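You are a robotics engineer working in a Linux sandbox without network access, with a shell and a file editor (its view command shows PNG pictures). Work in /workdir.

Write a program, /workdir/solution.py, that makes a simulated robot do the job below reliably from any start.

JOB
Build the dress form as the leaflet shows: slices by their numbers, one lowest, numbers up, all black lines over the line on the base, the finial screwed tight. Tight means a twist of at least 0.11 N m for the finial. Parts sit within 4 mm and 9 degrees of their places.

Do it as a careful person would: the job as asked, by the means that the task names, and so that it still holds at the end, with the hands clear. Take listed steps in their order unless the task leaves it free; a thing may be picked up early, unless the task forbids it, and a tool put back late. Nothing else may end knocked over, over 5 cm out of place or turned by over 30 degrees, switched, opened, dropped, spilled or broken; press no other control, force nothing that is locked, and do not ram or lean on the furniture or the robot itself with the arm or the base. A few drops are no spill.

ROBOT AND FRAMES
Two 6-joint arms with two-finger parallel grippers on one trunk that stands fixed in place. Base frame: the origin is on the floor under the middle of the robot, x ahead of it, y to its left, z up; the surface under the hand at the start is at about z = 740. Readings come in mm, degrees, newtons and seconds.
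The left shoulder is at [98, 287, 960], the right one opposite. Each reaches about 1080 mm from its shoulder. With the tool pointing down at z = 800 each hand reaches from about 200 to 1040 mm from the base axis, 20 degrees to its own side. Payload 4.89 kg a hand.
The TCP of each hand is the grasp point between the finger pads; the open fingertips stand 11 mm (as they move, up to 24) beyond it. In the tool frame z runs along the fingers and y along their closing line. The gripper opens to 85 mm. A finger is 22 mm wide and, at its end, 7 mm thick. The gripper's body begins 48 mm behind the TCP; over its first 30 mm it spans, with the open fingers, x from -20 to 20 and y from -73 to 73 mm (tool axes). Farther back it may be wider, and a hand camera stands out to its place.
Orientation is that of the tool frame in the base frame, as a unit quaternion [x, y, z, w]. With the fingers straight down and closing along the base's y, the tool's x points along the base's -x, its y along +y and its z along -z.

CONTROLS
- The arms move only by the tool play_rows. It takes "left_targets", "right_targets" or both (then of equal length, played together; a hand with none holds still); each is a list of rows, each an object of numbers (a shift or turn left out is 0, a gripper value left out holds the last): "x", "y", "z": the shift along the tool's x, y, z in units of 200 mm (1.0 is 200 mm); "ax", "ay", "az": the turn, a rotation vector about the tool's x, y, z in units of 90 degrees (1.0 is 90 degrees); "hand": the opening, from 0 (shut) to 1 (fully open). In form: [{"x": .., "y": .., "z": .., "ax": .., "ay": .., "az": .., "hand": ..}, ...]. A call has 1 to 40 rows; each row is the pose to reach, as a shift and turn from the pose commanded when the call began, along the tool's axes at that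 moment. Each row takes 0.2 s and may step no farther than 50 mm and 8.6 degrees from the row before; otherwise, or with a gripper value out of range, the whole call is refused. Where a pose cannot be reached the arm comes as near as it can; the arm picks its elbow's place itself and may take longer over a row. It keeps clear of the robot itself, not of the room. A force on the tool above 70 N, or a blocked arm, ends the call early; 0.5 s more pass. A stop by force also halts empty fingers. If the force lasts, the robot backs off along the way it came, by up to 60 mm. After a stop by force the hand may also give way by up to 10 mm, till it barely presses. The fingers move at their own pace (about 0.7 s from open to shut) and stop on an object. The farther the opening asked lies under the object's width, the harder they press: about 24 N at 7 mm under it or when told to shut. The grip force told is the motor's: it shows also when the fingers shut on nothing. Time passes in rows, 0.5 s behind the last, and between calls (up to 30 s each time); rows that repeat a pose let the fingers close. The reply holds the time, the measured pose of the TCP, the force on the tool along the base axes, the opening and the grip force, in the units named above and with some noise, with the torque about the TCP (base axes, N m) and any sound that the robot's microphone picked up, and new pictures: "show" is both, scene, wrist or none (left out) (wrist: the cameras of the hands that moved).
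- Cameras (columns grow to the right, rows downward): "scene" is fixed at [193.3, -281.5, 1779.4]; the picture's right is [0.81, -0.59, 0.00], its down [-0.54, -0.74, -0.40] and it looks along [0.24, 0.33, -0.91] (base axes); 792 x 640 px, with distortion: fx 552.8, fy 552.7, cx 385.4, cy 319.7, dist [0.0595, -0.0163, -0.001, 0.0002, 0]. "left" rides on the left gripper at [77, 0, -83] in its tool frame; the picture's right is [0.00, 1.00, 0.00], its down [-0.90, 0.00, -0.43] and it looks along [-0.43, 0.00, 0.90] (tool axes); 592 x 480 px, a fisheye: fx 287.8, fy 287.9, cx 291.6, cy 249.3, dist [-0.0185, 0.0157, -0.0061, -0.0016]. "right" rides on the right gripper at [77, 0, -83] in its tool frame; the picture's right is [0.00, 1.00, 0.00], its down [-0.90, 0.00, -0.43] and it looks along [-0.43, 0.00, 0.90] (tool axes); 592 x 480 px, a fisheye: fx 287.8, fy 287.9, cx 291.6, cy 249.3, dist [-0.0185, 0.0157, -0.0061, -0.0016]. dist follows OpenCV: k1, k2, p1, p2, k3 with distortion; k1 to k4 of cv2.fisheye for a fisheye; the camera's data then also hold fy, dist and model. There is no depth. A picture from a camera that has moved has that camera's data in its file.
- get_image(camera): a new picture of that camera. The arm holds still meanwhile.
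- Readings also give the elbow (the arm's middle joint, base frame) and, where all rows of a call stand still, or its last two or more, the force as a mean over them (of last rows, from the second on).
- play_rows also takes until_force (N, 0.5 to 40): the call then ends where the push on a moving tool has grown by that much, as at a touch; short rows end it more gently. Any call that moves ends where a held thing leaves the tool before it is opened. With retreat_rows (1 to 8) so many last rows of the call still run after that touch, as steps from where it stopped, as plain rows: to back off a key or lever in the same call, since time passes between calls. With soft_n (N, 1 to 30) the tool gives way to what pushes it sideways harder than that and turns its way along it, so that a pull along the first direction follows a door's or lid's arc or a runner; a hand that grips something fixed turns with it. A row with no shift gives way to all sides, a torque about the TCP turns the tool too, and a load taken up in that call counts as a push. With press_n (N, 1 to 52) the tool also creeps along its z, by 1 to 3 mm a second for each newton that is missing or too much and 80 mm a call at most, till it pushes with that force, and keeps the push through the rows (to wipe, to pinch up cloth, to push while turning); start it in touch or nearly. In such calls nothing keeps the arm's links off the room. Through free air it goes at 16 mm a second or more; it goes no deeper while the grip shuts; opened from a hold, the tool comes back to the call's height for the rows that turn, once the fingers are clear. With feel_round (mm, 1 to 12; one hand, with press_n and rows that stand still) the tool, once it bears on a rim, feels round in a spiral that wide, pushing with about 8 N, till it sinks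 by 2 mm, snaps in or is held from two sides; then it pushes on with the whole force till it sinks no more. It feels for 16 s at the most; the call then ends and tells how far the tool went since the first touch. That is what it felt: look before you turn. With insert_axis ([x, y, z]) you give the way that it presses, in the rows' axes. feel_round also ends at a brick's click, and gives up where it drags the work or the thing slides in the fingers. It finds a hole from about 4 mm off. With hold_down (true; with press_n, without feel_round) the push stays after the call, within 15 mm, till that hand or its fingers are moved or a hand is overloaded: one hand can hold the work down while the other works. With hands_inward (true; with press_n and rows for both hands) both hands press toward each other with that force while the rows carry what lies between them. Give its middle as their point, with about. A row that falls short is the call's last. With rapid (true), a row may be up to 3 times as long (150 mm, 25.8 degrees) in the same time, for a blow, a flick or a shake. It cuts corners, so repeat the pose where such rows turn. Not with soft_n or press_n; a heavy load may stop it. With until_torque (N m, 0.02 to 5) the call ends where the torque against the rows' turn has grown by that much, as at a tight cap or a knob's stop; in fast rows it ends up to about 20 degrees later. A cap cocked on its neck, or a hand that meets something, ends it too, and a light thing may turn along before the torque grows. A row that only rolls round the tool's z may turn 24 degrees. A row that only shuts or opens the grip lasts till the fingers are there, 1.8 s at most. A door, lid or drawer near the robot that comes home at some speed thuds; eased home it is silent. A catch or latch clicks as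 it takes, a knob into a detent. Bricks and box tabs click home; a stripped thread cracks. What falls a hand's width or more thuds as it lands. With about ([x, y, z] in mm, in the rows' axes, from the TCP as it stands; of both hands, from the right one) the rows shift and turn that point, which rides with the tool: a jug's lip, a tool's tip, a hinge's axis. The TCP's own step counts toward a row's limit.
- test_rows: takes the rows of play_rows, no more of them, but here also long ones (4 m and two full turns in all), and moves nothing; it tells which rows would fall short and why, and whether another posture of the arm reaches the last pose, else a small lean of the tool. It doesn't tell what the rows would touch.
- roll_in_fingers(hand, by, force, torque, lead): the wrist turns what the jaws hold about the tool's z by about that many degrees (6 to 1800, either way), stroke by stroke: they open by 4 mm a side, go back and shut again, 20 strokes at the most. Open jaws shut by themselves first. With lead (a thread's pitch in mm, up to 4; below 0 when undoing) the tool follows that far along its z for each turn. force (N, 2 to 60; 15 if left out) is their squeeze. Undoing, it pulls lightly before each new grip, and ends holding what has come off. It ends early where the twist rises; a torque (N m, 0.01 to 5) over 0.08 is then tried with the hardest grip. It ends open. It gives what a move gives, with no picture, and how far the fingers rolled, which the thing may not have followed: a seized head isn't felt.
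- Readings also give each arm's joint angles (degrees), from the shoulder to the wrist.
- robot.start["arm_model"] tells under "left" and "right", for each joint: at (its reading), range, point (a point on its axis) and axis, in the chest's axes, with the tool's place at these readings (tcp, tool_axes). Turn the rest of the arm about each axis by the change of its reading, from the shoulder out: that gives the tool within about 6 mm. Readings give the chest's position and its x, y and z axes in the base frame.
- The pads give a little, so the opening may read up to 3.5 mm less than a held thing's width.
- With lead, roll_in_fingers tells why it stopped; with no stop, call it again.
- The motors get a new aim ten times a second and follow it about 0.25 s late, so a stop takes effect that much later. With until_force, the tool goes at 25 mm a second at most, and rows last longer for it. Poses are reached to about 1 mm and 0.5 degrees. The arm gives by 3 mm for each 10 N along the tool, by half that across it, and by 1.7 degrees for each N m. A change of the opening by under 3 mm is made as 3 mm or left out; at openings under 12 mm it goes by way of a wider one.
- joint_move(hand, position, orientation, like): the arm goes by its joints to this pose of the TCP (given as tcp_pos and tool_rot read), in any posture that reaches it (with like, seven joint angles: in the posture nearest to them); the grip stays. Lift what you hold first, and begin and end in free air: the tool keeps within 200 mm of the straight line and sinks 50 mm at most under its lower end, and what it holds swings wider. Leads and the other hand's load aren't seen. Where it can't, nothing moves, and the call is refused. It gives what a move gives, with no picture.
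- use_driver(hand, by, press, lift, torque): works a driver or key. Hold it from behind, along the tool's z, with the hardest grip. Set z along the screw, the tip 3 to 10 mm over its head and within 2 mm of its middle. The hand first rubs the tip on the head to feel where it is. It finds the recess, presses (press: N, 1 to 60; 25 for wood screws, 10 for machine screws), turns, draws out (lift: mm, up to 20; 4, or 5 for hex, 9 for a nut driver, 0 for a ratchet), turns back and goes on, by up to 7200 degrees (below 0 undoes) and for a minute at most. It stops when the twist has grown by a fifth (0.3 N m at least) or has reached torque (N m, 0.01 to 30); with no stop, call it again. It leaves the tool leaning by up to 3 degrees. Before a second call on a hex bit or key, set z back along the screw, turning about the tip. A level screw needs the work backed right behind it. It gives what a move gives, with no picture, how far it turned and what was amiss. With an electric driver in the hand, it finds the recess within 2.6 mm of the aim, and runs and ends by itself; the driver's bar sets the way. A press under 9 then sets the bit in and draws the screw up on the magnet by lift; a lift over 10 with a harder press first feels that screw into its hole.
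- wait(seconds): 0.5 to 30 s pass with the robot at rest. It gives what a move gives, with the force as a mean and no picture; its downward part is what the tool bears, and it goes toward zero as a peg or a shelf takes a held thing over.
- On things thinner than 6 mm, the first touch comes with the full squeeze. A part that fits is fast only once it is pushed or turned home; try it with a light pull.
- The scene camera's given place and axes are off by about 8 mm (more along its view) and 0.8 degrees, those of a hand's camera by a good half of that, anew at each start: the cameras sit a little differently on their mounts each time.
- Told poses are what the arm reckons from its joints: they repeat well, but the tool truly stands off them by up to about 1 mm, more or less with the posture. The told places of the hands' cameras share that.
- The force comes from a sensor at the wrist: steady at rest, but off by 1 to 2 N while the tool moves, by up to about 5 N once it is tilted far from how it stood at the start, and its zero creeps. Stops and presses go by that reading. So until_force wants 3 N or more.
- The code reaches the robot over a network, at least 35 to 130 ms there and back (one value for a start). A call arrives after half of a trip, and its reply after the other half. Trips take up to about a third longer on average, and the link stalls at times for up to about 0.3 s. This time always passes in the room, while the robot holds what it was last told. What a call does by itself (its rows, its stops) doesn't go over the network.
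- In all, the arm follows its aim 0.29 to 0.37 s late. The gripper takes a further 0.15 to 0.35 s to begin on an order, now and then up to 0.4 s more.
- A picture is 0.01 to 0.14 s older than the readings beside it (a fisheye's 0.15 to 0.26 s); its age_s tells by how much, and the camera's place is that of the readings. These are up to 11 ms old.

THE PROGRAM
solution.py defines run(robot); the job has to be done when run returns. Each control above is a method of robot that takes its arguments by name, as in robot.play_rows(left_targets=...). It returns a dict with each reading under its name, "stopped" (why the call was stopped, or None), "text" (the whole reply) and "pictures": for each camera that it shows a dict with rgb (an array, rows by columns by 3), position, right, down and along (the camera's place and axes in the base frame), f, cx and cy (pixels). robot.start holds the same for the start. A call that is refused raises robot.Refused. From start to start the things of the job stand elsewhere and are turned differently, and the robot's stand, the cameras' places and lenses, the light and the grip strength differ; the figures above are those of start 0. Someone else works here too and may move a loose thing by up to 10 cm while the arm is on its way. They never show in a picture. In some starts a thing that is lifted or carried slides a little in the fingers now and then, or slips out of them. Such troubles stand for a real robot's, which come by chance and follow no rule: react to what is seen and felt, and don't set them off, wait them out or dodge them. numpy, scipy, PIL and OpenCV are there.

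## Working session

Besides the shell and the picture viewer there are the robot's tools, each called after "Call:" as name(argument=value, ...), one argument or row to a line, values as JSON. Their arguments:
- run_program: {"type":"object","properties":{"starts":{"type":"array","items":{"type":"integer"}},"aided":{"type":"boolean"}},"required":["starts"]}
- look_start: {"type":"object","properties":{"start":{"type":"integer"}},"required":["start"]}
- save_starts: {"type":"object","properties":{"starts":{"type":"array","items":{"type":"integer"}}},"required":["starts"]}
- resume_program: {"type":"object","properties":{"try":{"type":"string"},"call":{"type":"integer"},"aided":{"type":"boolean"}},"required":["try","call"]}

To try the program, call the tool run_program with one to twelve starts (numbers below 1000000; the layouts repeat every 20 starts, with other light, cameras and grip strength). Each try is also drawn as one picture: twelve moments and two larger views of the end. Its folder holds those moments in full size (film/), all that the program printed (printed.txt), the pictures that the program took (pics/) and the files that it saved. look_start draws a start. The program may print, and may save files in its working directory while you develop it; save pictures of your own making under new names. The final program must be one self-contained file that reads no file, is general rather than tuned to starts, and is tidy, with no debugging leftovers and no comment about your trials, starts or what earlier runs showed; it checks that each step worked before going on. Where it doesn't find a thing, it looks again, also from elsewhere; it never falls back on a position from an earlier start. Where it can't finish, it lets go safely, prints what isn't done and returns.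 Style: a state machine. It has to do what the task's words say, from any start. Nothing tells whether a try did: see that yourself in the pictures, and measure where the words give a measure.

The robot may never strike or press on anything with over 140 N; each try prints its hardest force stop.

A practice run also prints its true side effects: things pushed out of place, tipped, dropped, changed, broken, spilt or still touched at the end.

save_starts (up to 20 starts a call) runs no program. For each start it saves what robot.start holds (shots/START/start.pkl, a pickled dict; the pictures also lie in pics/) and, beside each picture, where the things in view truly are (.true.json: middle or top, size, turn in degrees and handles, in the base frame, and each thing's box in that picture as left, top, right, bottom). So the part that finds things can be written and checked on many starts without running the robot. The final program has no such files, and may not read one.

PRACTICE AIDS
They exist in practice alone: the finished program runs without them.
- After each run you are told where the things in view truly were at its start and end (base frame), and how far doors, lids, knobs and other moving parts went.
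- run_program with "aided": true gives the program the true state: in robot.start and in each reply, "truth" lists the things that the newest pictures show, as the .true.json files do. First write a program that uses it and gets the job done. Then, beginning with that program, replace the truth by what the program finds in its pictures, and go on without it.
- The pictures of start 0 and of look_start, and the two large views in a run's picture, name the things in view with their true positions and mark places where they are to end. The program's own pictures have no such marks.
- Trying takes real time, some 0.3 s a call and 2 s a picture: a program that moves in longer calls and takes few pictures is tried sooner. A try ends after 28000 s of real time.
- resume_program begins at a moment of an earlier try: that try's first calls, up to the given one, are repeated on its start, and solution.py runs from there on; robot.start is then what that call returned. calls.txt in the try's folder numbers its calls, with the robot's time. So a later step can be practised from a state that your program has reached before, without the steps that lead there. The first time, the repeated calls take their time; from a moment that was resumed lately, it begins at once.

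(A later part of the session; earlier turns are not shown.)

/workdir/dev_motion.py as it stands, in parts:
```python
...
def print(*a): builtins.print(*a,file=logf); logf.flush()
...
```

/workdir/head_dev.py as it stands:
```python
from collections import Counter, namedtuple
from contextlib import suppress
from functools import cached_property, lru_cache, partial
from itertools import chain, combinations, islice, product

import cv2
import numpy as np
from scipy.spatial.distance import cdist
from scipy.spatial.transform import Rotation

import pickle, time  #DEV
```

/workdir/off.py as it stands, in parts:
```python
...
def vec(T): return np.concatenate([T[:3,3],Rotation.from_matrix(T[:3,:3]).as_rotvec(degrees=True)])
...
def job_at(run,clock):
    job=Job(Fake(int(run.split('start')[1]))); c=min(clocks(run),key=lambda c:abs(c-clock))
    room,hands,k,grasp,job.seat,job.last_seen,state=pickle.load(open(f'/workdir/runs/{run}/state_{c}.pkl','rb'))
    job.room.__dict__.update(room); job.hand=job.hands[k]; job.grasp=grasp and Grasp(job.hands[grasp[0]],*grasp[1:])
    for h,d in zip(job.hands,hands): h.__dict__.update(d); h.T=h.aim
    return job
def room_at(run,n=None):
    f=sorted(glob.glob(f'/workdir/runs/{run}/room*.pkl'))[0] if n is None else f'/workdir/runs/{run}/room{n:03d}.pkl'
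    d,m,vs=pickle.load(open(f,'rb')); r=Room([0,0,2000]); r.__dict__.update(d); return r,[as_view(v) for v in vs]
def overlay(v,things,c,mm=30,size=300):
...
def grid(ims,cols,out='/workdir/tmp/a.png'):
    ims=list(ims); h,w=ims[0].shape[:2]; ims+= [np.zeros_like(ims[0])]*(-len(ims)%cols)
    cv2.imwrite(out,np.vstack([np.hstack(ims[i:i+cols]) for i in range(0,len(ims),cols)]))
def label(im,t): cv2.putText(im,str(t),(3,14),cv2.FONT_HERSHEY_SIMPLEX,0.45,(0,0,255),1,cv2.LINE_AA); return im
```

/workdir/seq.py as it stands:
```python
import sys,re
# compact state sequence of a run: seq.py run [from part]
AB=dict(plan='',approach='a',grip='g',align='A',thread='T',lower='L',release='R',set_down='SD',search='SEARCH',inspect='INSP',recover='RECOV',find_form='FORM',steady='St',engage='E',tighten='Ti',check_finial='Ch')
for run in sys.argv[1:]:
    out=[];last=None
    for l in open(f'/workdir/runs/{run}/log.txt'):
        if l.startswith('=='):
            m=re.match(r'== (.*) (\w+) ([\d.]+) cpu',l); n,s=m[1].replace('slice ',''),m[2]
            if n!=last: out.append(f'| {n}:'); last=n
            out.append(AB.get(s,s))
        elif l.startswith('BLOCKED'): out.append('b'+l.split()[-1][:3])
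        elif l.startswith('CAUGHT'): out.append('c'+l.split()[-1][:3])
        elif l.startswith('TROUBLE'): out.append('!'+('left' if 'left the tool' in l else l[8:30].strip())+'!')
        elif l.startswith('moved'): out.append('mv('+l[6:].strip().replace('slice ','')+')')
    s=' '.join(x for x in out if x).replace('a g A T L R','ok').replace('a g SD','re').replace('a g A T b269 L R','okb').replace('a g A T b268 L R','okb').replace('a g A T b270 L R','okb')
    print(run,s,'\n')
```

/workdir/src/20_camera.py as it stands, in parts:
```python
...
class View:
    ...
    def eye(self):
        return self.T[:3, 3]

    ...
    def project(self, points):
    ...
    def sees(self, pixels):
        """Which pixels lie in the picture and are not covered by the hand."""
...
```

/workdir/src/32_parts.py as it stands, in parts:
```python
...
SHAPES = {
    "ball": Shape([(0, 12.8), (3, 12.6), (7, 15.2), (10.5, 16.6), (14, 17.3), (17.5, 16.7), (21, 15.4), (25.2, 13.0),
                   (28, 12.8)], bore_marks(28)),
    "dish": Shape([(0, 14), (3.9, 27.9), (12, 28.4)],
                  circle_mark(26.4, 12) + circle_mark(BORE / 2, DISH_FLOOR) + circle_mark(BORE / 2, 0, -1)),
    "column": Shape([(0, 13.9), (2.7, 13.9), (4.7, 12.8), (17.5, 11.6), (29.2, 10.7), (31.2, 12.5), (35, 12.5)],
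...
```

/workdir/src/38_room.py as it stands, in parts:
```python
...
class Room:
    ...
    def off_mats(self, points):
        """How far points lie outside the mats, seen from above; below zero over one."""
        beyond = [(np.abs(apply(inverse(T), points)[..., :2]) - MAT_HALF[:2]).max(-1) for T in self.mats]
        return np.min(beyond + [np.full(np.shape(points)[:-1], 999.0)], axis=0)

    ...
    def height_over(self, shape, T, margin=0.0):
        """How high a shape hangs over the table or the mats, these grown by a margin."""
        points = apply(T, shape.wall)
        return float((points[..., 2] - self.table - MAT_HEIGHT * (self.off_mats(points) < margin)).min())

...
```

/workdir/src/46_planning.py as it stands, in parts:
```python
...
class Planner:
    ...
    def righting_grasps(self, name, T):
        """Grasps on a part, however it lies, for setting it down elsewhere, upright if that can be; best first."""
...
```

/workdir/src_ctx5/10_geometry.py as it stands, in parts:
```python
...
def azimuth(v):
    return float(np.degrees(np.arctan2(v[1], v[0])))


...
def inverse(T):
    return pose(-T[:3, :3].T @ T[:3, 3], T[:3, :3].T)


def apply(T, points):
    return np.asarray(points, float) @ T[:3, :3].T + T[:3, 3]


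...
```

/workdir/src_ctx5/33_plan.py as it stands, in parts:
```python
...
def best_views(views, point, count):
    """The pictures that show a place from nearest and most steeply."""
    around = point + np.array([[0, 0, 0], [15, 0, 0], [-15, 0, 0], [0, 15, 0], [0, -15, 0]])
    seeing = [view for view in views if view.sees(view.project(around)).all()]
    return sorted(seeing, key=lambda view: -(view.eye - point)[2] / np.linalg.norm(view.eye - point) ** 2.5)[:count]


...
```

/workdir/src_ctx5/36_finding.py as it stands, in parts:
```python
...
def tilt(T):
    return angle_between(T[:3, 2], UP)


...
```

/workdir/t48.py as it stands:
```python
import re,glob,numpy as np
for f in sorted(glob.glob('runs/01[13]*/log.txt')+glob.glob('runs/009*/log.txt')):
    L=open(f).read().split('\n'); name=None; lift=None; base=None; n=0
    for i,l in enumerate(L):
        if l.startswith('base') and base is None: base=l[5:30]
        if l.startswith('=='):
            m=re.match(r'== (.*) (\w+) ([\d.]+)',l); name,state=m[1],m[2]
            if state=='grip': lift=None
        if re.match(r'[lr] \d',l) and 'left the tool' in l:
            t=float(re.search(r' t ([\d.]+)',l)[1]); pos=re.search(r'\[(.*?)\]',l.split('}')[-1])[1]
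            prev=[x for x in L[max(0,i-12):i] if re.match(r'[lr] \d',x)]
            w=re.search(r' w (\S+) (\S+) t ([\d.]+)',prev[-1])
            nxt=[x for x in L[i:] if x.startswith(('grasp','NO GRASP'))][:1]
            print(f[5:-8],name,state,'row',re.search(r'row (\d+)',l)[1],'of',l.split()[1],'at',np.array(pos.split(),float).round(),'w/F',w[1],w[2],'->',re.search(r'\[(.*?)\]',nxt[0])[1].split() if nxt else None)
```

```bash
cd /workdir; sed -i "s/glob.glob('runs\/01\[13\]\*\/log.txt')+glob.glob('runs\/009\*\/log.txt')/glob.glob('runs\/01[13]*\/log.txt')/" t48.py; python3 t48.py | sed "s/'//g"; awk '/== slice 10 grip/{p=1} p' runs/013_start18/log.txt | head -14 | cut -c1-200;  awk '/== slice 4 grip/{p++} p==2' runs/013_start5/log.txt | head -14 | cut -c1-200
```

```text
011_start1 slice 1 grip 607.6 cpu row 1 of 1 at [ 447. -510.  771.] w/F 51.8 0.0 -> [287.7, 149.33, 748., 0., 0., -84.78]
011_start1 slice 2 grip 663.3 cpu row 1 of 1 at [290. 139. 770.] w/F 50.8 0.1 -> [318.1, -240.64, 747.04, -7.67, 5.99, 74.15]
011_start1 slice 2 grip 663.3 cpu row 2 of 2 at [290. 139. 771.] w/F 46.4 13.7 -> [318.1, -240.64, 747.04, -7.67, 5.99, 74.15]
011_start1 slice 5 grip 813.0 cpu row 1 of 1 at [452.  82. 772.] w/F 40.0 0.0 -> [463.13, 87.12, 748., 0., 0., 23.08]
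011_start1 slice 5 grip 813.0 cpu row 2 of 2 at [452.  82. 772.] w/F 37.1 1.7 -> [463.13, 87.12, 748., 0., 0., 23.08]
011_start1 slice 5 grip 813.0 cpu row 2 of 2 at [452.  82. 772.] w/F 36.7 2.5 -> [463.13, 87.12, 748., 0., 0., 23.08]
011_start1 slice 5 grip 813.0 cpu row 2 of 2 at [452.  82. 772.] w/F 36.7 12.7 -> [463.13, 87.12, 748., 0., 0., 23.08]
011_start1 slice 5 grip 813.0 cpu row 2 of 2 at [452.  82. 772.] w/F 36.7 4.5 -> [463.13, 87.12, 748., 0., 0., 23.08]
011_start1 slice 5 grip 852.6 cpu row 1 of 1 at [453.  83. 771.] w/F 40.0 0.0 -> [465.55, 88.29, 748., 0., 0., 23.1]
011_start1 slice 5 grip 852.6 cpu row 2 of 2 at [453.  83. 772.] w/F 37.4 1.5 -> [465.55, 88.29, 748., 0., 0., 23.1]
011_start1 slice 5 grip 852.6 cpu row 2 of 2 at [453.  83. 771.] w/F 37.4 11.9 -> [465.55, 88.29, 748., 0., 0., 23.1]
011_start1 slice 5 grip 852.6 cpu row 2 of 2 at [453.  83. 772.] w/F 35.3 4.2 -> [465.55, 88.29, 748., 0., 0., 23.1]
011_start1 slice 5 grip 852.6 cpu row 2 of 2 at [453.  83. 772.] w/F 36.7 12.2 -> [465.55, 88.29, 748., 0., 0., 23.1]
011_start1 slice 5 grip 894.3 cpu row 1 of 1 at [456.  84. 772.] w/F 40.0 0.1 -> [467.85, 86.35, 748., 0., 0., 22.21]
011_start1 slice 5 grip 894.3 cpu row 2 of 2 at [456.  84. 772.] w/F 35.6 15.7 -> [467.85, 86.35, 748., 0., 0., 22.21]
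011_start1 slice 5 grip 894.3 cpu row 2 of 2 at [456.  84. 772.] w/F 34.9 9.6 -> [467.85, 86.35, 748., 0., 0., 22.21]
011_start1 slice 5 grip 894.3 cpu row 4 of 4 at [456.  84. 817.] w/F 36.7 6.6 -> [467.85, 86.35, 748., 0., 0., 22.21]
011_start1 slice 5 grip 937.2 cpu row 4 of 4 at [458.  81. 817.] w/F 36.4 16.1 -> [469.65, 81.83, 748., 0., 0., 22.48]
011_start1 slice 7 grip 1899.3 cpu row 1 of 1 at [313. 275. 772.] w/F 42.1 0.1 -> [434.73, -426.14, 748., -0., -0., -115.4]
011_start1 slice 7 grip 1899.3 cpu row 2 of 2 at [313. 275. 773.] w/F 36.7 15.0 -> [434.73, -426.14, 748., -0., -0., -115.4]
011_start1 slice 7 grip 1899.3 cpu row 2 of 2 at [313. 275. 773.] w/F 40.3 2.2 -> [434.73, -426.14, 748., -0., -0., -115.4]
011_start1 slice 8 grip 1945.1 cpu row 1 of 1 at [ 436. -415.  771.] w/F 49.0 0.0 -> None
011_start10 plate align 355.8 cpu row 4 of 23 at [ 473. -225.  834.] w/F 44.0 24.6 -> [475.46, -241.34, 748., 0., 0., 79.6]
011_start10 slice 7 grip 841.3 cpu row 1 of 1 at [358. 280. 772.] w/F 41.2 0.2 -> [444.43, -324.33, 748., 0., 0., -84.98]
011_start10 slice 8 grip 892.2 cpu row 2 of 2 at [ 441. -326.  771.] w/F 42.8 17.2 -> [435.91, -114.36, 740., 0., -0., -119.98]
011_start10 slice 8 align 928.6 cpu row 35 of 40 at [ 494.   14. 1075.] w/F 44.4 4.9 -> [576.32, 178.71, 748., -0., -0., -120.9]
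011_start10 slice 10 set_down 1056.9 cpu row 12 of 22 at [ 397. -226.  814.] w/F 46.0 5.6 -> [386.92, -256.03, 748., 0., 0., 9.48]
011_start10 slice 10 grip 1106.8 cpu row 1 of 1 at [ 436. -107.  762.] w/F 50.4 0.6 -> [635.42, 267.03, 748., 0., 0., 41.46]
011_start13 slice 5 grip 578.5 cpu row 2 of 4 at [665. 140. 804.] w/F 33.3 27.9 -> [664.37, 141.41, 748., 0., 0., 104.78]
011_start13 slice 11 grip 966.5 cpu row 1 of 2 at [671. 358. 772.] w/F 38.4 1.0 -> [542.13, -19.63, 740., -0., -0., -0.07]
011_start17 slice 6 align 583.8 cpu row 6 of 24 at [556. -24. 841.] w/F 33.2 5.8 -> [576.31, -28.15, 740., 0., 0., 123.4]
011_start17 cap align 1070.7 cpu row 6 of 16 at [ 549.  -30. 1005.] w/F 28.0 20.0 -> [527.7, -34.11, 740., -0., -0., -176.39]
011_start19 slice 3 align 347.1 cpu row 13 of 30 at [ 380. -206.  983.] w/F 44.8 5.7 -> [367.76, -221.07, 748., -0., -0., -118.27]
011_start19 slice 7 align 555.5 cpu row 6 of 27 at [308. 324. 997.] w/F 37.2 5.1 -> [336.81, 323.29, 757.79, -174.76, -28.62, -1.71]
011_start19 slice 7 grip 582.1 cpu row 1 of 1 at [350. 328. 774.] w/F 41.2 0.1 -> [327.38, -45.4, 740., 0., 0., 150.96]
011_start19 slice 7 grip 582.1 cpu row 2 of 2 at [350. 328. 774.] w/F 39.5 1.4 -> [327.38, -45.4, 740., 0., 0., 150.96]
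011_start19 slice 10 align 789.6 cpu row 17 of 26 at [ 463. -188.  975.] w/F 46.5 4.4 -> [462.5, -195.97, 748., -0., -0., -172.99]
011_start5 slice 1 grip 302.2 cpu row 1 of 2 at [ 371. -438.  771.] w/F 44.7 1.1 -> [268.28, 225.07, 748., 0., 0., -85.49]
011_start5 slice 4 align 445.0 cpu row 11 of 13 at [ 457.   16. 1036.] w/F 40.8 4.7 -> [351., 3.12, 752.12, -163.37, 75.28, -5.07]
011_start6 slice 1 grip 327.5 cpu row 1 of 2 at [ 643. -437.  771.] w/F 48.8 0.0 -> [562.45, 241.97, 748., -0., -0., -104.36]
013_start0 column align 214.1 cpu row 4 of 11 at [487. 143. 918.] w/F 26.1 18.4 -> [445.97, 183.21, 748., 0., 0., 171.29]
013_start0 slice 1 align 378.7 cpu row 5 of 9 at [395.  54. 937.] w/F 47.1 3.5 -> [367.64, 51.35, 740., 0., 0., -26.09]
013_start0 slice 3 grip 548.1 cpu row 1 of 4 at [370.  32. 777.] w/F 45.6 1.1 -> [372.75, 42.24, 740., 0., 0., 90.39]
013_start0 slice 3 grip 582.8 cpu row 1 of 1 at [371.  33. 763.] w/F 42.3 15.1 -> [406.1, 415.28, 748., -0., -0., -98.28]
013_start0 slice 4 grip 631.3 cpu row 1 of 1 at [408. 425. 771.] w/F 43.5 0.1 -> [372.33, 40.86, 740., 0., -0., -120.83]
013_start0 slice 4 align 643.4 cpu row 11 of 23 at [412. 336. 871.] w/F 39.9 7.8 -> [372.33, 40.86, 740., 0., -0., -120.83]
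013_start0 slice 4 grip 662.4 cpu row 1 of 1 at [377.  50. 763.] w/F 44.1 0.4 -> [510.49, 264.29, 748., 0., 0., 31.09]
013_start0 slice 12 align 1092.8 cpu row 5 of 5 at [ 585.   86. 1043.] w/F 32.1 3.4 -> [560.28, -2.28, 747.4, 0.85, 11.05, -25.42]
013_start0 neck set_down 1248.9 cpu row 9 of 23 at [432.  88. 812.] w/F 23.1 11.0 -> [293.4, -74.93, 749.8, 54.62, 0.49, 4.2]
013_start16 slice 1 grip 284.1 cpu row 1 of 1 at [398. -48. 763.] w/F 50.0 0.4 -> [319.51, 231.43, 748., -0., -0., -93.51]
013_start16 slice 1 grip 284.1 cpu row 1 of 1 at [398. -48. 763.] w/F 48.8 0.2 -> [319.51, 231.43, 748., -0., -0., -93.51]
013_start16 slice 2 grip 338.0 cpu row 1 of 1 at [321. 222. 771.] w/F 49.2 1.0 -> [309.15, -213.43, 748., 0., 0., 126.51]
013_start16 slice 3 grip 390.1 cpu row 1 of 1 at [ 313. -222.  771.] w/F 48.0 0.7 -> [410.65, 320.43, 748., -0., -0., -105.64]
013_start16 slice 4 grip 434.3 cpu row 1 of 1 at [409. 311. 771.] w/F 44.0 0.2 -> [401.45, -53., 740., 0., -0., 90.68]
013_start16 slice 4 align 446.2 cpu row 9 of 14 at [ 521.   58. 1021.] w/F 39.5 8.7 -> [401.45, -53., 740., 0., -0., 90.68]
013_start16 slice 4 grip 476.6 cpu row 4 of 4 at [402. -63. 808.] w/F 40.5 6.3 -> [402.31, -53.96, 740., 0., 0., 92.75]
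013_start16 slice 4 grip 510.7 cpu row 1 of 1 at [403. -63. 763.] w/F 43.5 0.8 -> [450.87, 101.59, 748., 0., 0., -42.49]
013_start16 slice 5 grip 560.3 cpu row 1 of 1 at [444. 107. 771.] w/F 38.8 0.0 -> [307.73, -482.11, 746.33, 3.58, 23.18, -171.55]
013_start16 slice 5 grip 560.3 cpu row 1 of 1 at [444. 107. 771.] w/F 37.2 7.1 -> [307.73, -482.11, 746.33, 3.58, 23.18, -171.55]
013_start16 slice 6 grip 612.4 cpu row 1 of 1 at [ 306. -490.  770.] w/F 35.5 0.9 -> [401.99, -51.29, 740., 0., -0., -150.39]
013_start16 slice 6 grip 646.3 cpu row 1 of 1 at [394. -56. 763.] w/F 36.0 0.9 -> [332.15, 330.77, 748., -0., -0., -95.83]
013_start16 slice 8 grip 744.0 cpu row 1 of 1 at [ 403. -317.  771.] w/F 47.2 0.7 -> [407.12, -327.98, 748., -0., -0., -96.53]
013_start16 slice 8 grip 744.0 cpu row 1 of 1 at [ 404. -317.  771.] w/F 47.5 0.0 -> [407.12, -327.98, 748., -0., -0., -96.53]
013_start16 slice 8 grip 744.0 cpu row 4 of 4 at [ 402. -317.  816.] w/F 43.5 12.4 -> [407.12, -327.98, 748., -0., -0., -96.53]
013_start16 slice 9 grip 821.3 cpu row 1 of 1 at [393. 212. 771.] w/F 50.0 0.3 -> [326.89, -324.48, 748., 0., 0., -87.41]
013_start16 slice 10 grip 871.2 cpu row 1 of 1 at [ 322. -317.  771.] w/F 48.8 0.6 -> [488.86, 310.32, 748., -0., -0., -98.84]
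013_start16 slice 12 grip 983.2 cpu row 1 of 1 at [368. 119. 772.] w/F 34.5 0.5 -> [570.62, 317.01, 748., 0., 0., 0.]
013_start18 slice 1 grip 244.1 cpu row 4 of 4 at [ 398. -482.  817.] w/F 47.3 4.7 -> [402.65, -481.33, 745.95, 6.3, 9.85, -155.58]
013_start18 slice 1 grip 272.8 cpu row 1 of 1 at [ 407. -485.  770.] w/F 49.6 0.6 -> [302.68, -52.6, 740., 0., -0., -121.04]
013_start18 slice 1 grip 309.4 cpu row 1 of 1 at [310. -45. 762.] w/F 49.9 0.6 -> [267.7, 249.24, 748., 0., 0., 90.33]
013_start18 slice 8 grip 626.1 cpu row 1 of 1 at [ 351. -333.  771.] w/F 48.1 0.2 -> [356.5, 220.41, 748., -0., -0., -98.74]
013_start18 slice 10 align 725.8 cpu row 18 of 22 at [ 427.  -46. 1053.] w/F 47.3 4.2 -> [198.42, -345.2, 740., 0., 0., -67.51]
013_start2 slice 2 grip 363.2 cpu row 1 of 1 at [308.  -3. 762.] w/F 49.6 0.6 -> [286.05, -150.43, 748., -0., -0., -155.25]
013_start2 slice 3 grip 409.5 cpu row 1 of 1 at [ 290. -149.  773.] w/F 44.9 0.4 -> [302.14, -13.66, 740., 0., 0., -119.85]
013_start2 slice 3 grip 441.9 cpu row 1 of 1 at [308.  -9. 763.] w/F 48.8 0.5 -> [373.65, 404.46, 748., 0., 0., 90.52]
013_start2 slice 3 grip 441.9 cpu row 1 of 1 at [308.  -9. 763.] w/F 47.3 5.0 -> [373.65, 404.46, 748., 0., 0., 90.52]
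013_start2 slice 5 grip 533.5 cpu row 1 of 1 at [413. 109. 772.] w/F 38.4 0.0 -> [302.07, -13.08, 740., -0., -0., 88.29]
013_start2 slice 8 grip 708.4 cpu row 1 of 1 at [ 363. -276.  773.] w/F 47.9 0.2 -> [302.38, -12.48, 740., -0., 0., -89.89]
013_start2 slice 10 grip 823.3 cpu row 1 of 1 at [ 282. -272.  771.] w/F 49.1 0.4 -> [469.84, 372.56, 748., 0., 0., 148.37]
013_start2 slice 12 grip 939.4 cpu row 1 of 1 at [303. -23. 764.] w/F 34.9 0.5 -> [330.33, 118.48, 746.6, 36.06, -0.95, -0.11]
013_start3 slice 1 grip 279.1 cpu row 1 of 1 at [ 408. -472.  770.] w/F 49.7 1.1 -> [277.53, 156.41, 748., 0., 0., -81.42]
013_start3 slice 4 grip 444.7 cpu row 1 of 1 at [361. -86. 763.] w/F 38.0 20.9 -> [434.58, 95.02, 748., -0., -0., -176.38]
013_start3 slice 5 grip 483.8 cpu row 1 of 1 at [445.  96. 771.] w/F 38.3 0.9 -> [286.68, -490.12, 748., 0., 0., -84.]
013_start3 slice 6 grip 528.3 cpu row 1 of 1 at [ 287. -493.  775.] w/F 35.6 1.1 -> [353.14, -93.41, 740., -0., -0., -60.35]
013_start3 slice 6 grip 557.0 cpu row 1 of 1 at [ 360. -104.  764.] w/F 35.6 0.9 -> [269.31, 255.99, 748., 0., 0., -83.81]
013_start3 slice 7 grip 598.3 cpu row 1 of 1 at [270. 244. 771.] w/F 39.6 0.6 -> [366.62, -366.01, 748., 0., 0., 167.82]
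013_start3 slice 7 grip 598.3 cpu row 1 of 1 at [270. 244. 771.] w/F 39.2 0.4 -> [366.62, -366.01, 748., 0., 0., 167.82]
013_start3 slice 8 grip 639.8 cpu row 1 of 1 at [ 377. -365.  770.] w/F 47.5 0.5 -> [356.08, 162.71, 748., 0., 0., -86.77]
013_start3 slice 8 grip 639.8 cpu row 1 of 1 at [ 377. -365.  771.] w/F 45.5 5.9 -> [356.08, 162.71, 748., 0., 0., -86.77]
013_start3 slice 8 grip 639.8 cpu row 1 of 1 at [ 377. -366.  771.] w/F 46.8 0.0 -> [356.08, 162.71, 748., 0., 0., -86.77]
013_start3 slice 12 grip 851.9 cpu row 1 of 1 at [314.  29. 772.] w/F 34.7 0.1 -> [548.1, 50.95, 748., 0., 0., 0.]
013_start4 slice 8 grip 784.9 cpu row 1 of 1 at [ 405. -457.  771.] w/F 47.7 0.1 -> [391.25, 112.68, 748., 0., 0., -72.46]
013_start4 slice 12 grip 1009.9 cpu row 1 of 1 at [278.   5. 772.] w/F 29.4 17.5 -> [521.92, -38.34, 745.82, 24.74, 0.82, 0.81]
013_start5 slice 1 grip 306.6 cpu row 1 of 1 at [ 370. -437.  771.] w/F 49.7 0.9 -> [268.24, 225.06, 748., 0., 0., -85.39]
013_start5 slice 4 align 606.4 cpu row 15 of 25 at [330. -96. 906.] w/F 41.1 3.7 -> None
013_start6 slice 3 grip 418.1 cpu row 1 of 1 at [ 572. -236.  770.] w/F 48.0 0.7 -> [652.81, 363.27, 748., -0., -0., -145.6]
013_start6 slice 12 grip 1063.7 cpu row 1 of 1 at [567.  98. 773.] w/F 35.2 1.2 -> [580.82, -64.12, 740., 0., -0., 90.85]
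013_start7 slice 8 grip 918.8 cpu row 1 of 1 at [439.   8. 763.] w/F 40.5 21.2 -> [457.71, 265.04, 748., -0., -0., -92.47]
013_start8 slice 3 grip 383.6 cpu row 1 of 1 at [ 285. -203.  771.] w/F 48.3 0.4 -> [373.38, 313.96, 748., -0., -0., -102.11]
013_start8 slice 5 grip 487.2 cpu row 1 of 1 at [439. 119. 772.] w/F 33.8 18.8 -> [244.97, -443.55, 748., -0., -0., -155.09]
013_start8 slice 7 grip 572.7 cpu row 1 of 1 at [313. 383. 769.] w/F 39.9 0.3 -> [329.15, -73.5, 740., 0., -0., 89.17]
013_start8 slice 7 grip 606.4 cpu row 1 of 1 at [330. -63. 764.] w/F 35.0 19.6 -> [333.5, -312.99, 748., -0., -0., -94.42]
013_start8 slice 8 grip 645.0 cpu row 1 of 1 at [ 331. -304.  771.] w/F 47.5 0.1 -> [351.95, 220.34, 748., 0., 0., 108.78]
013_start8 slice 9 grip 699.7 cpu row 1 of 1 at [357. 220. 773.] w/F 50.2 1.1 -> [329.94, -73.51, 740., 0., -0., 119.63]
013_start8 slice 9 grip 731.8 cpu row 1 of 1 at [328. -65. 763.] w/F 50.2 1.4 -> [236.28, -328.25, 748., 0., 0., 73.54]
013_start8 slice 11 grip 904.8 cpu row 1 of 1 at [325. -66. 764.] w/F 39.5 0.4 -> [270.46, 77.68, 748., 0., 0., -71.48]
013_start9 slice 5 align 613.0 cpu row 5 of 24 at [629. 117. 837.] w/F 35.1 6.7 -> [634.59, 127.12, 748., -0., -0., -152.57]
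013_start9 slice 6 set_down 722.5 cpu row 1 of 12 at [534. -78. 785.] w/F 31.5 0.2 -> [535.92, -78.46, 740., 0., 0., 0.99]
013_start9 slice 10 align 956.0 cpu row 9 of 16 at [ 570. -269.  945.] w/F 45.6 5.0 -> [532.82, -322.69, 748., 0., 0., 114.15]
== slice 10 grip 715.4 cpu 40
r 9 {'until_force': 4} [ 273.94 -316.7   770.64] err [-0.54  0.    0.16 -0.23 -0.11 -0.31] F [-0.2 -1.4  2.3] w 71.3 0.1 t 718.0  
r 1  [ 273.94 -316.7   770.64] err [-0.54  0.    0.26  0.23  0.24  0.15] F [-0.23 -1.55  2.07] w 51.9 0.2 t 719.5  
r 1  [ 273.94 -316.7   770.64] err [-0.54  0.    0.26  0.23  0.24  0.15] F [-0.28 -1.58  2.06] w 49.3 0.8 t 721.0  
r 1  [ 273.94 -316.7   770.64] err [-0.54  0.    0.26  0.23  0.24  0.15] F [-0.28 -1.57  2.18] w 47.3 4.1 t 723.4  
r 1  [ 273.94 -316.7   770.64] err [-0.54  0.1   0.26  0.23  0.24  0.15] F [-0.26 -1.6   2.19] w 47.3 4.3 t 724.3  
r 4  [ 273.94 -316.7   815.64] err [ 0.26 -0.7   0.16  0.23  0.24  0.15] F [-0.4 -1.7  1.3] w 47.3 4.2 t 725.8  
== slice 10 align 725.8 cpu 40
r 22  [ 427.2  -46.1 1052.6] err [0. 0. 0. 0. 0. 0.] F [-0.4 -2.   2.1] w 45.2 0.2 t 730.6 stopped in row 18 (right hand): the held thing left the tool; the commanded pose is now th 
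TROUBLE stopped in row 18 (right hand): the held thing left the tool; the commanded pose is now the measured one 
== slice 10 recover 730.6 cpu 41
r 2  [ 427.2  -46.1 1052.6] err [ 0.1  -0.1  -0.1   0.11  0.11  0.04] F [-0.51 -1.86  2.09] w 45.2 0.1 t 731.7  
r 1  [ 427.2  -46.1 1052.6] err [ 0.1  -0.1   0.    0.07  0.07 -0.04] F [-0.53 -1.88  2.08] w 63.2 0.1 t 733.0  
r 7  [ 430.39   11.29 1092.56] err [ 0.01  0.21 -0.36  0.11  0.11  0.04] F [-0.3 -2.3  1.5] w 63.2 0.1 t 735.1  
== slice 4 grip 596.4 cpu 38
r 10 {'until_force': 4} [297.31 -65.22 763.1 ] err [ 0.29 -0.38 -0.2  -0.09 -0.36  0.  ] F [-2.1  1.5 -2. ] w 66.3 0.1 t 599.3  
r 1  [297.31 -65.22 763.1 ] err [ 0.29 -0.38 -0.2  -0.09 -0.36  0.  ] F [-1.94  1.5  -1.95] w 46.3 0.0 t 600.7  
r 1  [297.31 -65.22 763.1 ] err [ 0.29 -0.38 -0.2  -0.09 -0.36  0.  ] F [-1.97  1.48 -2.  ] w 43.7 0.3 t 602.4  
r 1  [297.31 -65.22 763.1 ] err [ 0.29 -0.38 -0.1  -0.09 -0.36  0.  ] F [-1.96  1.51 -1.8 ] w 41.1 3.9 t 603.8  
r 1  [297.31 -65.22 763.1 ] err [ 0.29 -0.38 -0.1  -0.09 -0.36  0.  ] F [-1.94  1.47 -1.63] w 41.1 3.2 t 604.8  
r 4  [297.31 -65.22 808.1 ] err [ 0.09 -0.18  0.   -0.09 -0.36  0.  ] F [-2.2  1.5 -2.9] w 41.1 3.7 t 606.4  
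== slice 4 align 606.4 cpu 38
r 25  [330.4 -96.5 906.2] err [0. 0. 0. 0. 0. 0.] F [-0.5  1.   0.2] w 39.5 0.1 t 610.3 stopped in row 15 (right hand): the held thing left the tool; the commanded pose is now th 
TROUBLE stopped in row 15 (right hand): the held thing left the tool; the commanded pose is now the measured one 
== slice 4 recover 610.3 cpu 39
r 2  [330.4 -96.5 906.2] err [0.  0.1 0.  0.  0.  0. ] F [-0.32  1.02  0.13] w 39.5 0.0 t 611.5  
r 1  [330.4 -96.5 906.2] err [0.  0.1 0.  0.  0.  0. ] F [-0.33  0.99  0.1 ] w 57.7 0.0 t 612.9  
r 7  [315.26 -83.03 973.2 ] err [-0.06  0.13  0.1   0.    0.    0.  ] F [-0.2  1.   0. ] w 57.7 0.0 t 615.1  
```

```bash
cd /workdir; tail -5 runs/013_start0/log.txt | cut -c1-200; python3 seq.py 013_start0; cat > t49.py <<'E'
from off import *
run='013_start18'; f=sorted(glob.glob(f'runs/{run}/room*.pkl'))[2]; room,views=room_at(run,int(f[-7:-4]))
_,v2=room_at(run,1); views+=v2
spot=np.array([160,-330,745.]); near=[v for v in views if v.sees(v.project(spot))]
near=sorted(near,key=lambda v:v.eye[0]); near=[near[0],near[len(near)//3],near[-2],near[-1]]
ims=[]
for v in near:
    im=cv2.resize((255*(v.rgb[:,:,::-1]/255.)**0.6).astype(np.uint8),None,fx=1.1,fy=1.1)
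    for x,z,c in ((150,740,(0,255,0)),(150,780,(0,0,255)),(175,790,(255,0,0))):
        for p in v.project(np.array([(x,y,z) for y in range(-500,500,15)],float)): cv2.circle(im,(int(p[0]*1.1),int(p[1]*1.1)),1,c,-1)
    ims.append(label(im,v.eye.round()))
grid(ims,2)
E
python3 t49.py
```

```text
try neck [546.61 224.67 757.  ] 0.04 0
still missing []
== neck plan 1561.0 cpu 99
NO GRASP [509.32 145.39 752.32  67.3   53.52  13.53]
== neck search 1561.0 cpu 2300
013_start0 | ball: start find_room survey ok | dish: re ok | column: a g A !left! RECOV INSP SEARCH ok | plate: ok | 1: re a g A !left! RECOV SEARCH ok | 2: ok | 3: re a g !left! RECOV SEARCH ok | 4: a g A !left! RECOV SD ok | 5: ok | 6: a g A T b246 A T b244 L R | 7: ok | 8: okb | 9: ok | 10: ok | 11: ok | 12: a g A !left! RECOV INSP SEARCH re ok | neck: a re !left! RECOV INSP SEARCH a mv(neck) SEARCH INSP SEARCH SEARCH 
```

View /workdir/tmp/a.png

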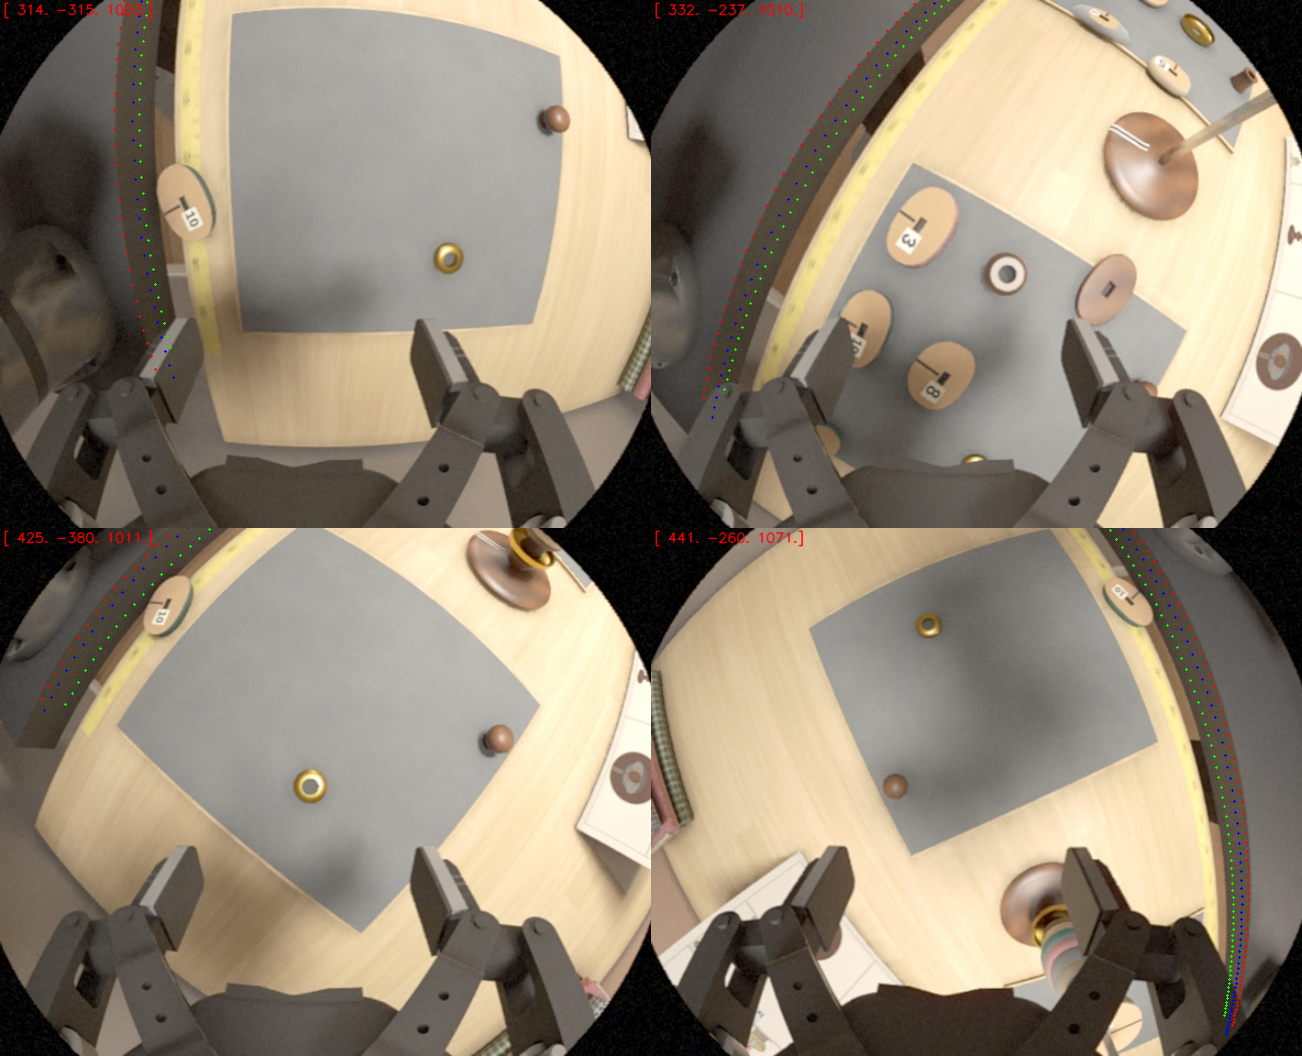

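```bash
cd /workdir; awk '/== neck plan/{p=1} p' runs/013_start0/log.txt | grep -v "^[lr] \|^try\|snap" | cut -c1-170 | head -40; cat > t50.py <<'E'
from off import *
job=job_at('013_start0',1561); P=job.planner; T=job.room.loose['neck']; print(vec(T),tilt(T),job.room.off_mats(T[:3,3]),job.room.height_over(SHAPES['neck'],T))
t=time.time(); G=P.righting_grasps('neck',T); print(len(G),time.time()-t)
for g in G[:14]: tool=T@inverse(g.hold); print(g.hand.side,round(azimuth(tool[:,0])),round(180-tilt(tool)),'rest',round(tilt(g.rest)),g.opening)
f=sorted(glob.glob(f'runs/013_start0/room*.pkl'))[-1]; room,views=room_at('013_start0',int(f[-7:-4]))
grid([overlay(v,[(SHAPES['neck'],T)],apply(T,(0,0,7)),35,320) for v in best_views(views,T[:3,3],4)],4)
E
python3 t50.py
```

```text
== neck plan 1220.9 cpu 64
grasp left [609.95 204.96 744.98  -0.1   22.18   0.06] tool az 0 lean 30 restage 0 47 
== neck approach 1220.9 cpu 66
seen [-0.54 -0.49  0.93  0.42  1.22 -0.18] 0.59 False
== neck plan 1228.5 cpu 67
grasp left [609.81 204.47 746.04   0.28  23.41  -0.2 ] tool az -30 lean 33 restage 0 47 
== neck approach 1228.5 cpu 68
seen [ 0.3   0.32 -0.16  0.11 -0.83 -0.07] 0.63 False
== neck grip 1241.4 cpu 68
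== neck set_down 1248.9 cpu 68
TROUBLE stopped in row 9 (left hand): the held thing left the tool; the commanded pose is now the measured one 
== neck recover 1257.5 cpu 69
== neck inspect 1262.1 cpu 69
built [-4.31  0.24 -0.   -0.   -0.   -0.  ] 0.21 []
== neck search 1274.2 cpu 70
still missing []
== neck plan 1293.7 cpu 71
grasp left [293.4  -74.93 749.8   54.62   0.49   4.2 ] tool az 116 lean 60 restage 0 47 
== neck approach 1293.7 cpu 73
seen [-0.51 -1.29  0.54 -0.59 -0.19 -0.08] 0.15 False
moved neck
== neck search 1298.8 cpu 73
still missing ['neck']
== neck inspect 1472.5 cpu 90
built [-0.51 -1.98 -0.    0.    0.   -0.  ] 0.2 []
== neck search 1487.2 cpu 90
still missing []
== neck plan 1561.0 cpu 99
NO GRASP [509.32 145.39 752.32  67.3   53.52  13.53]
== neck search 1561.0 cpu 2300
[509.32 145.39 752.32  67.3   53.52  13.53] 85.72937557404136 19.946614986812733 -0.0420775369692592
19 0.703772783279419
left 137 15 rest 86 46.8
left -43 15 rest 86 46.8
left 137 30 rest 86 46.8
left -43 30 rest 86 46.8
left 137 0 rest 86 46.8
left -43 0 rest 86 46.8
left -43 45 rest 86 46.8
right -43 60 rest 86 46.8
left -60 48 rest 86 46.8
right -43 45 rest 86 46.8
left 127 35 rest 86 35.8
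left -43 60 rest 86 46.8
right -60 48 rest 86 46.8
left 133 25 rest 86 35.8
```

View /workdir/tmp/a.png

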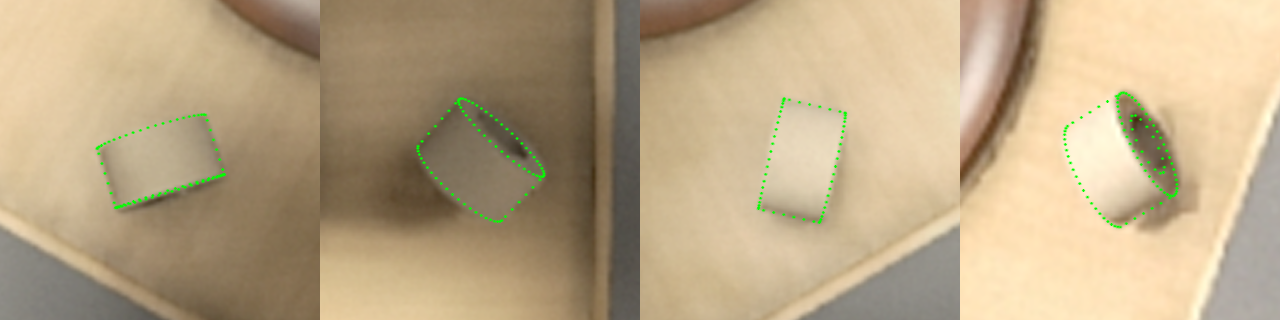

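```bash
cd /workdir && wc -l src/*.py
```

```text
    78 src/10_geometry.py
   153 src/20_camera.py
   151 src/30_shapes.py
    58 src/32_parts.py
    95 src/33_plan.py
   109 src/35_surroundings.py
   187 src/36_finding.py
    83 src/38_room.py
    69 src/40_kinematics.py
    33 src/42_gripper.py
   159 src/44_hand.py
   311 src/46_planning.py
   534 src/60_job.py
  2020 total
```

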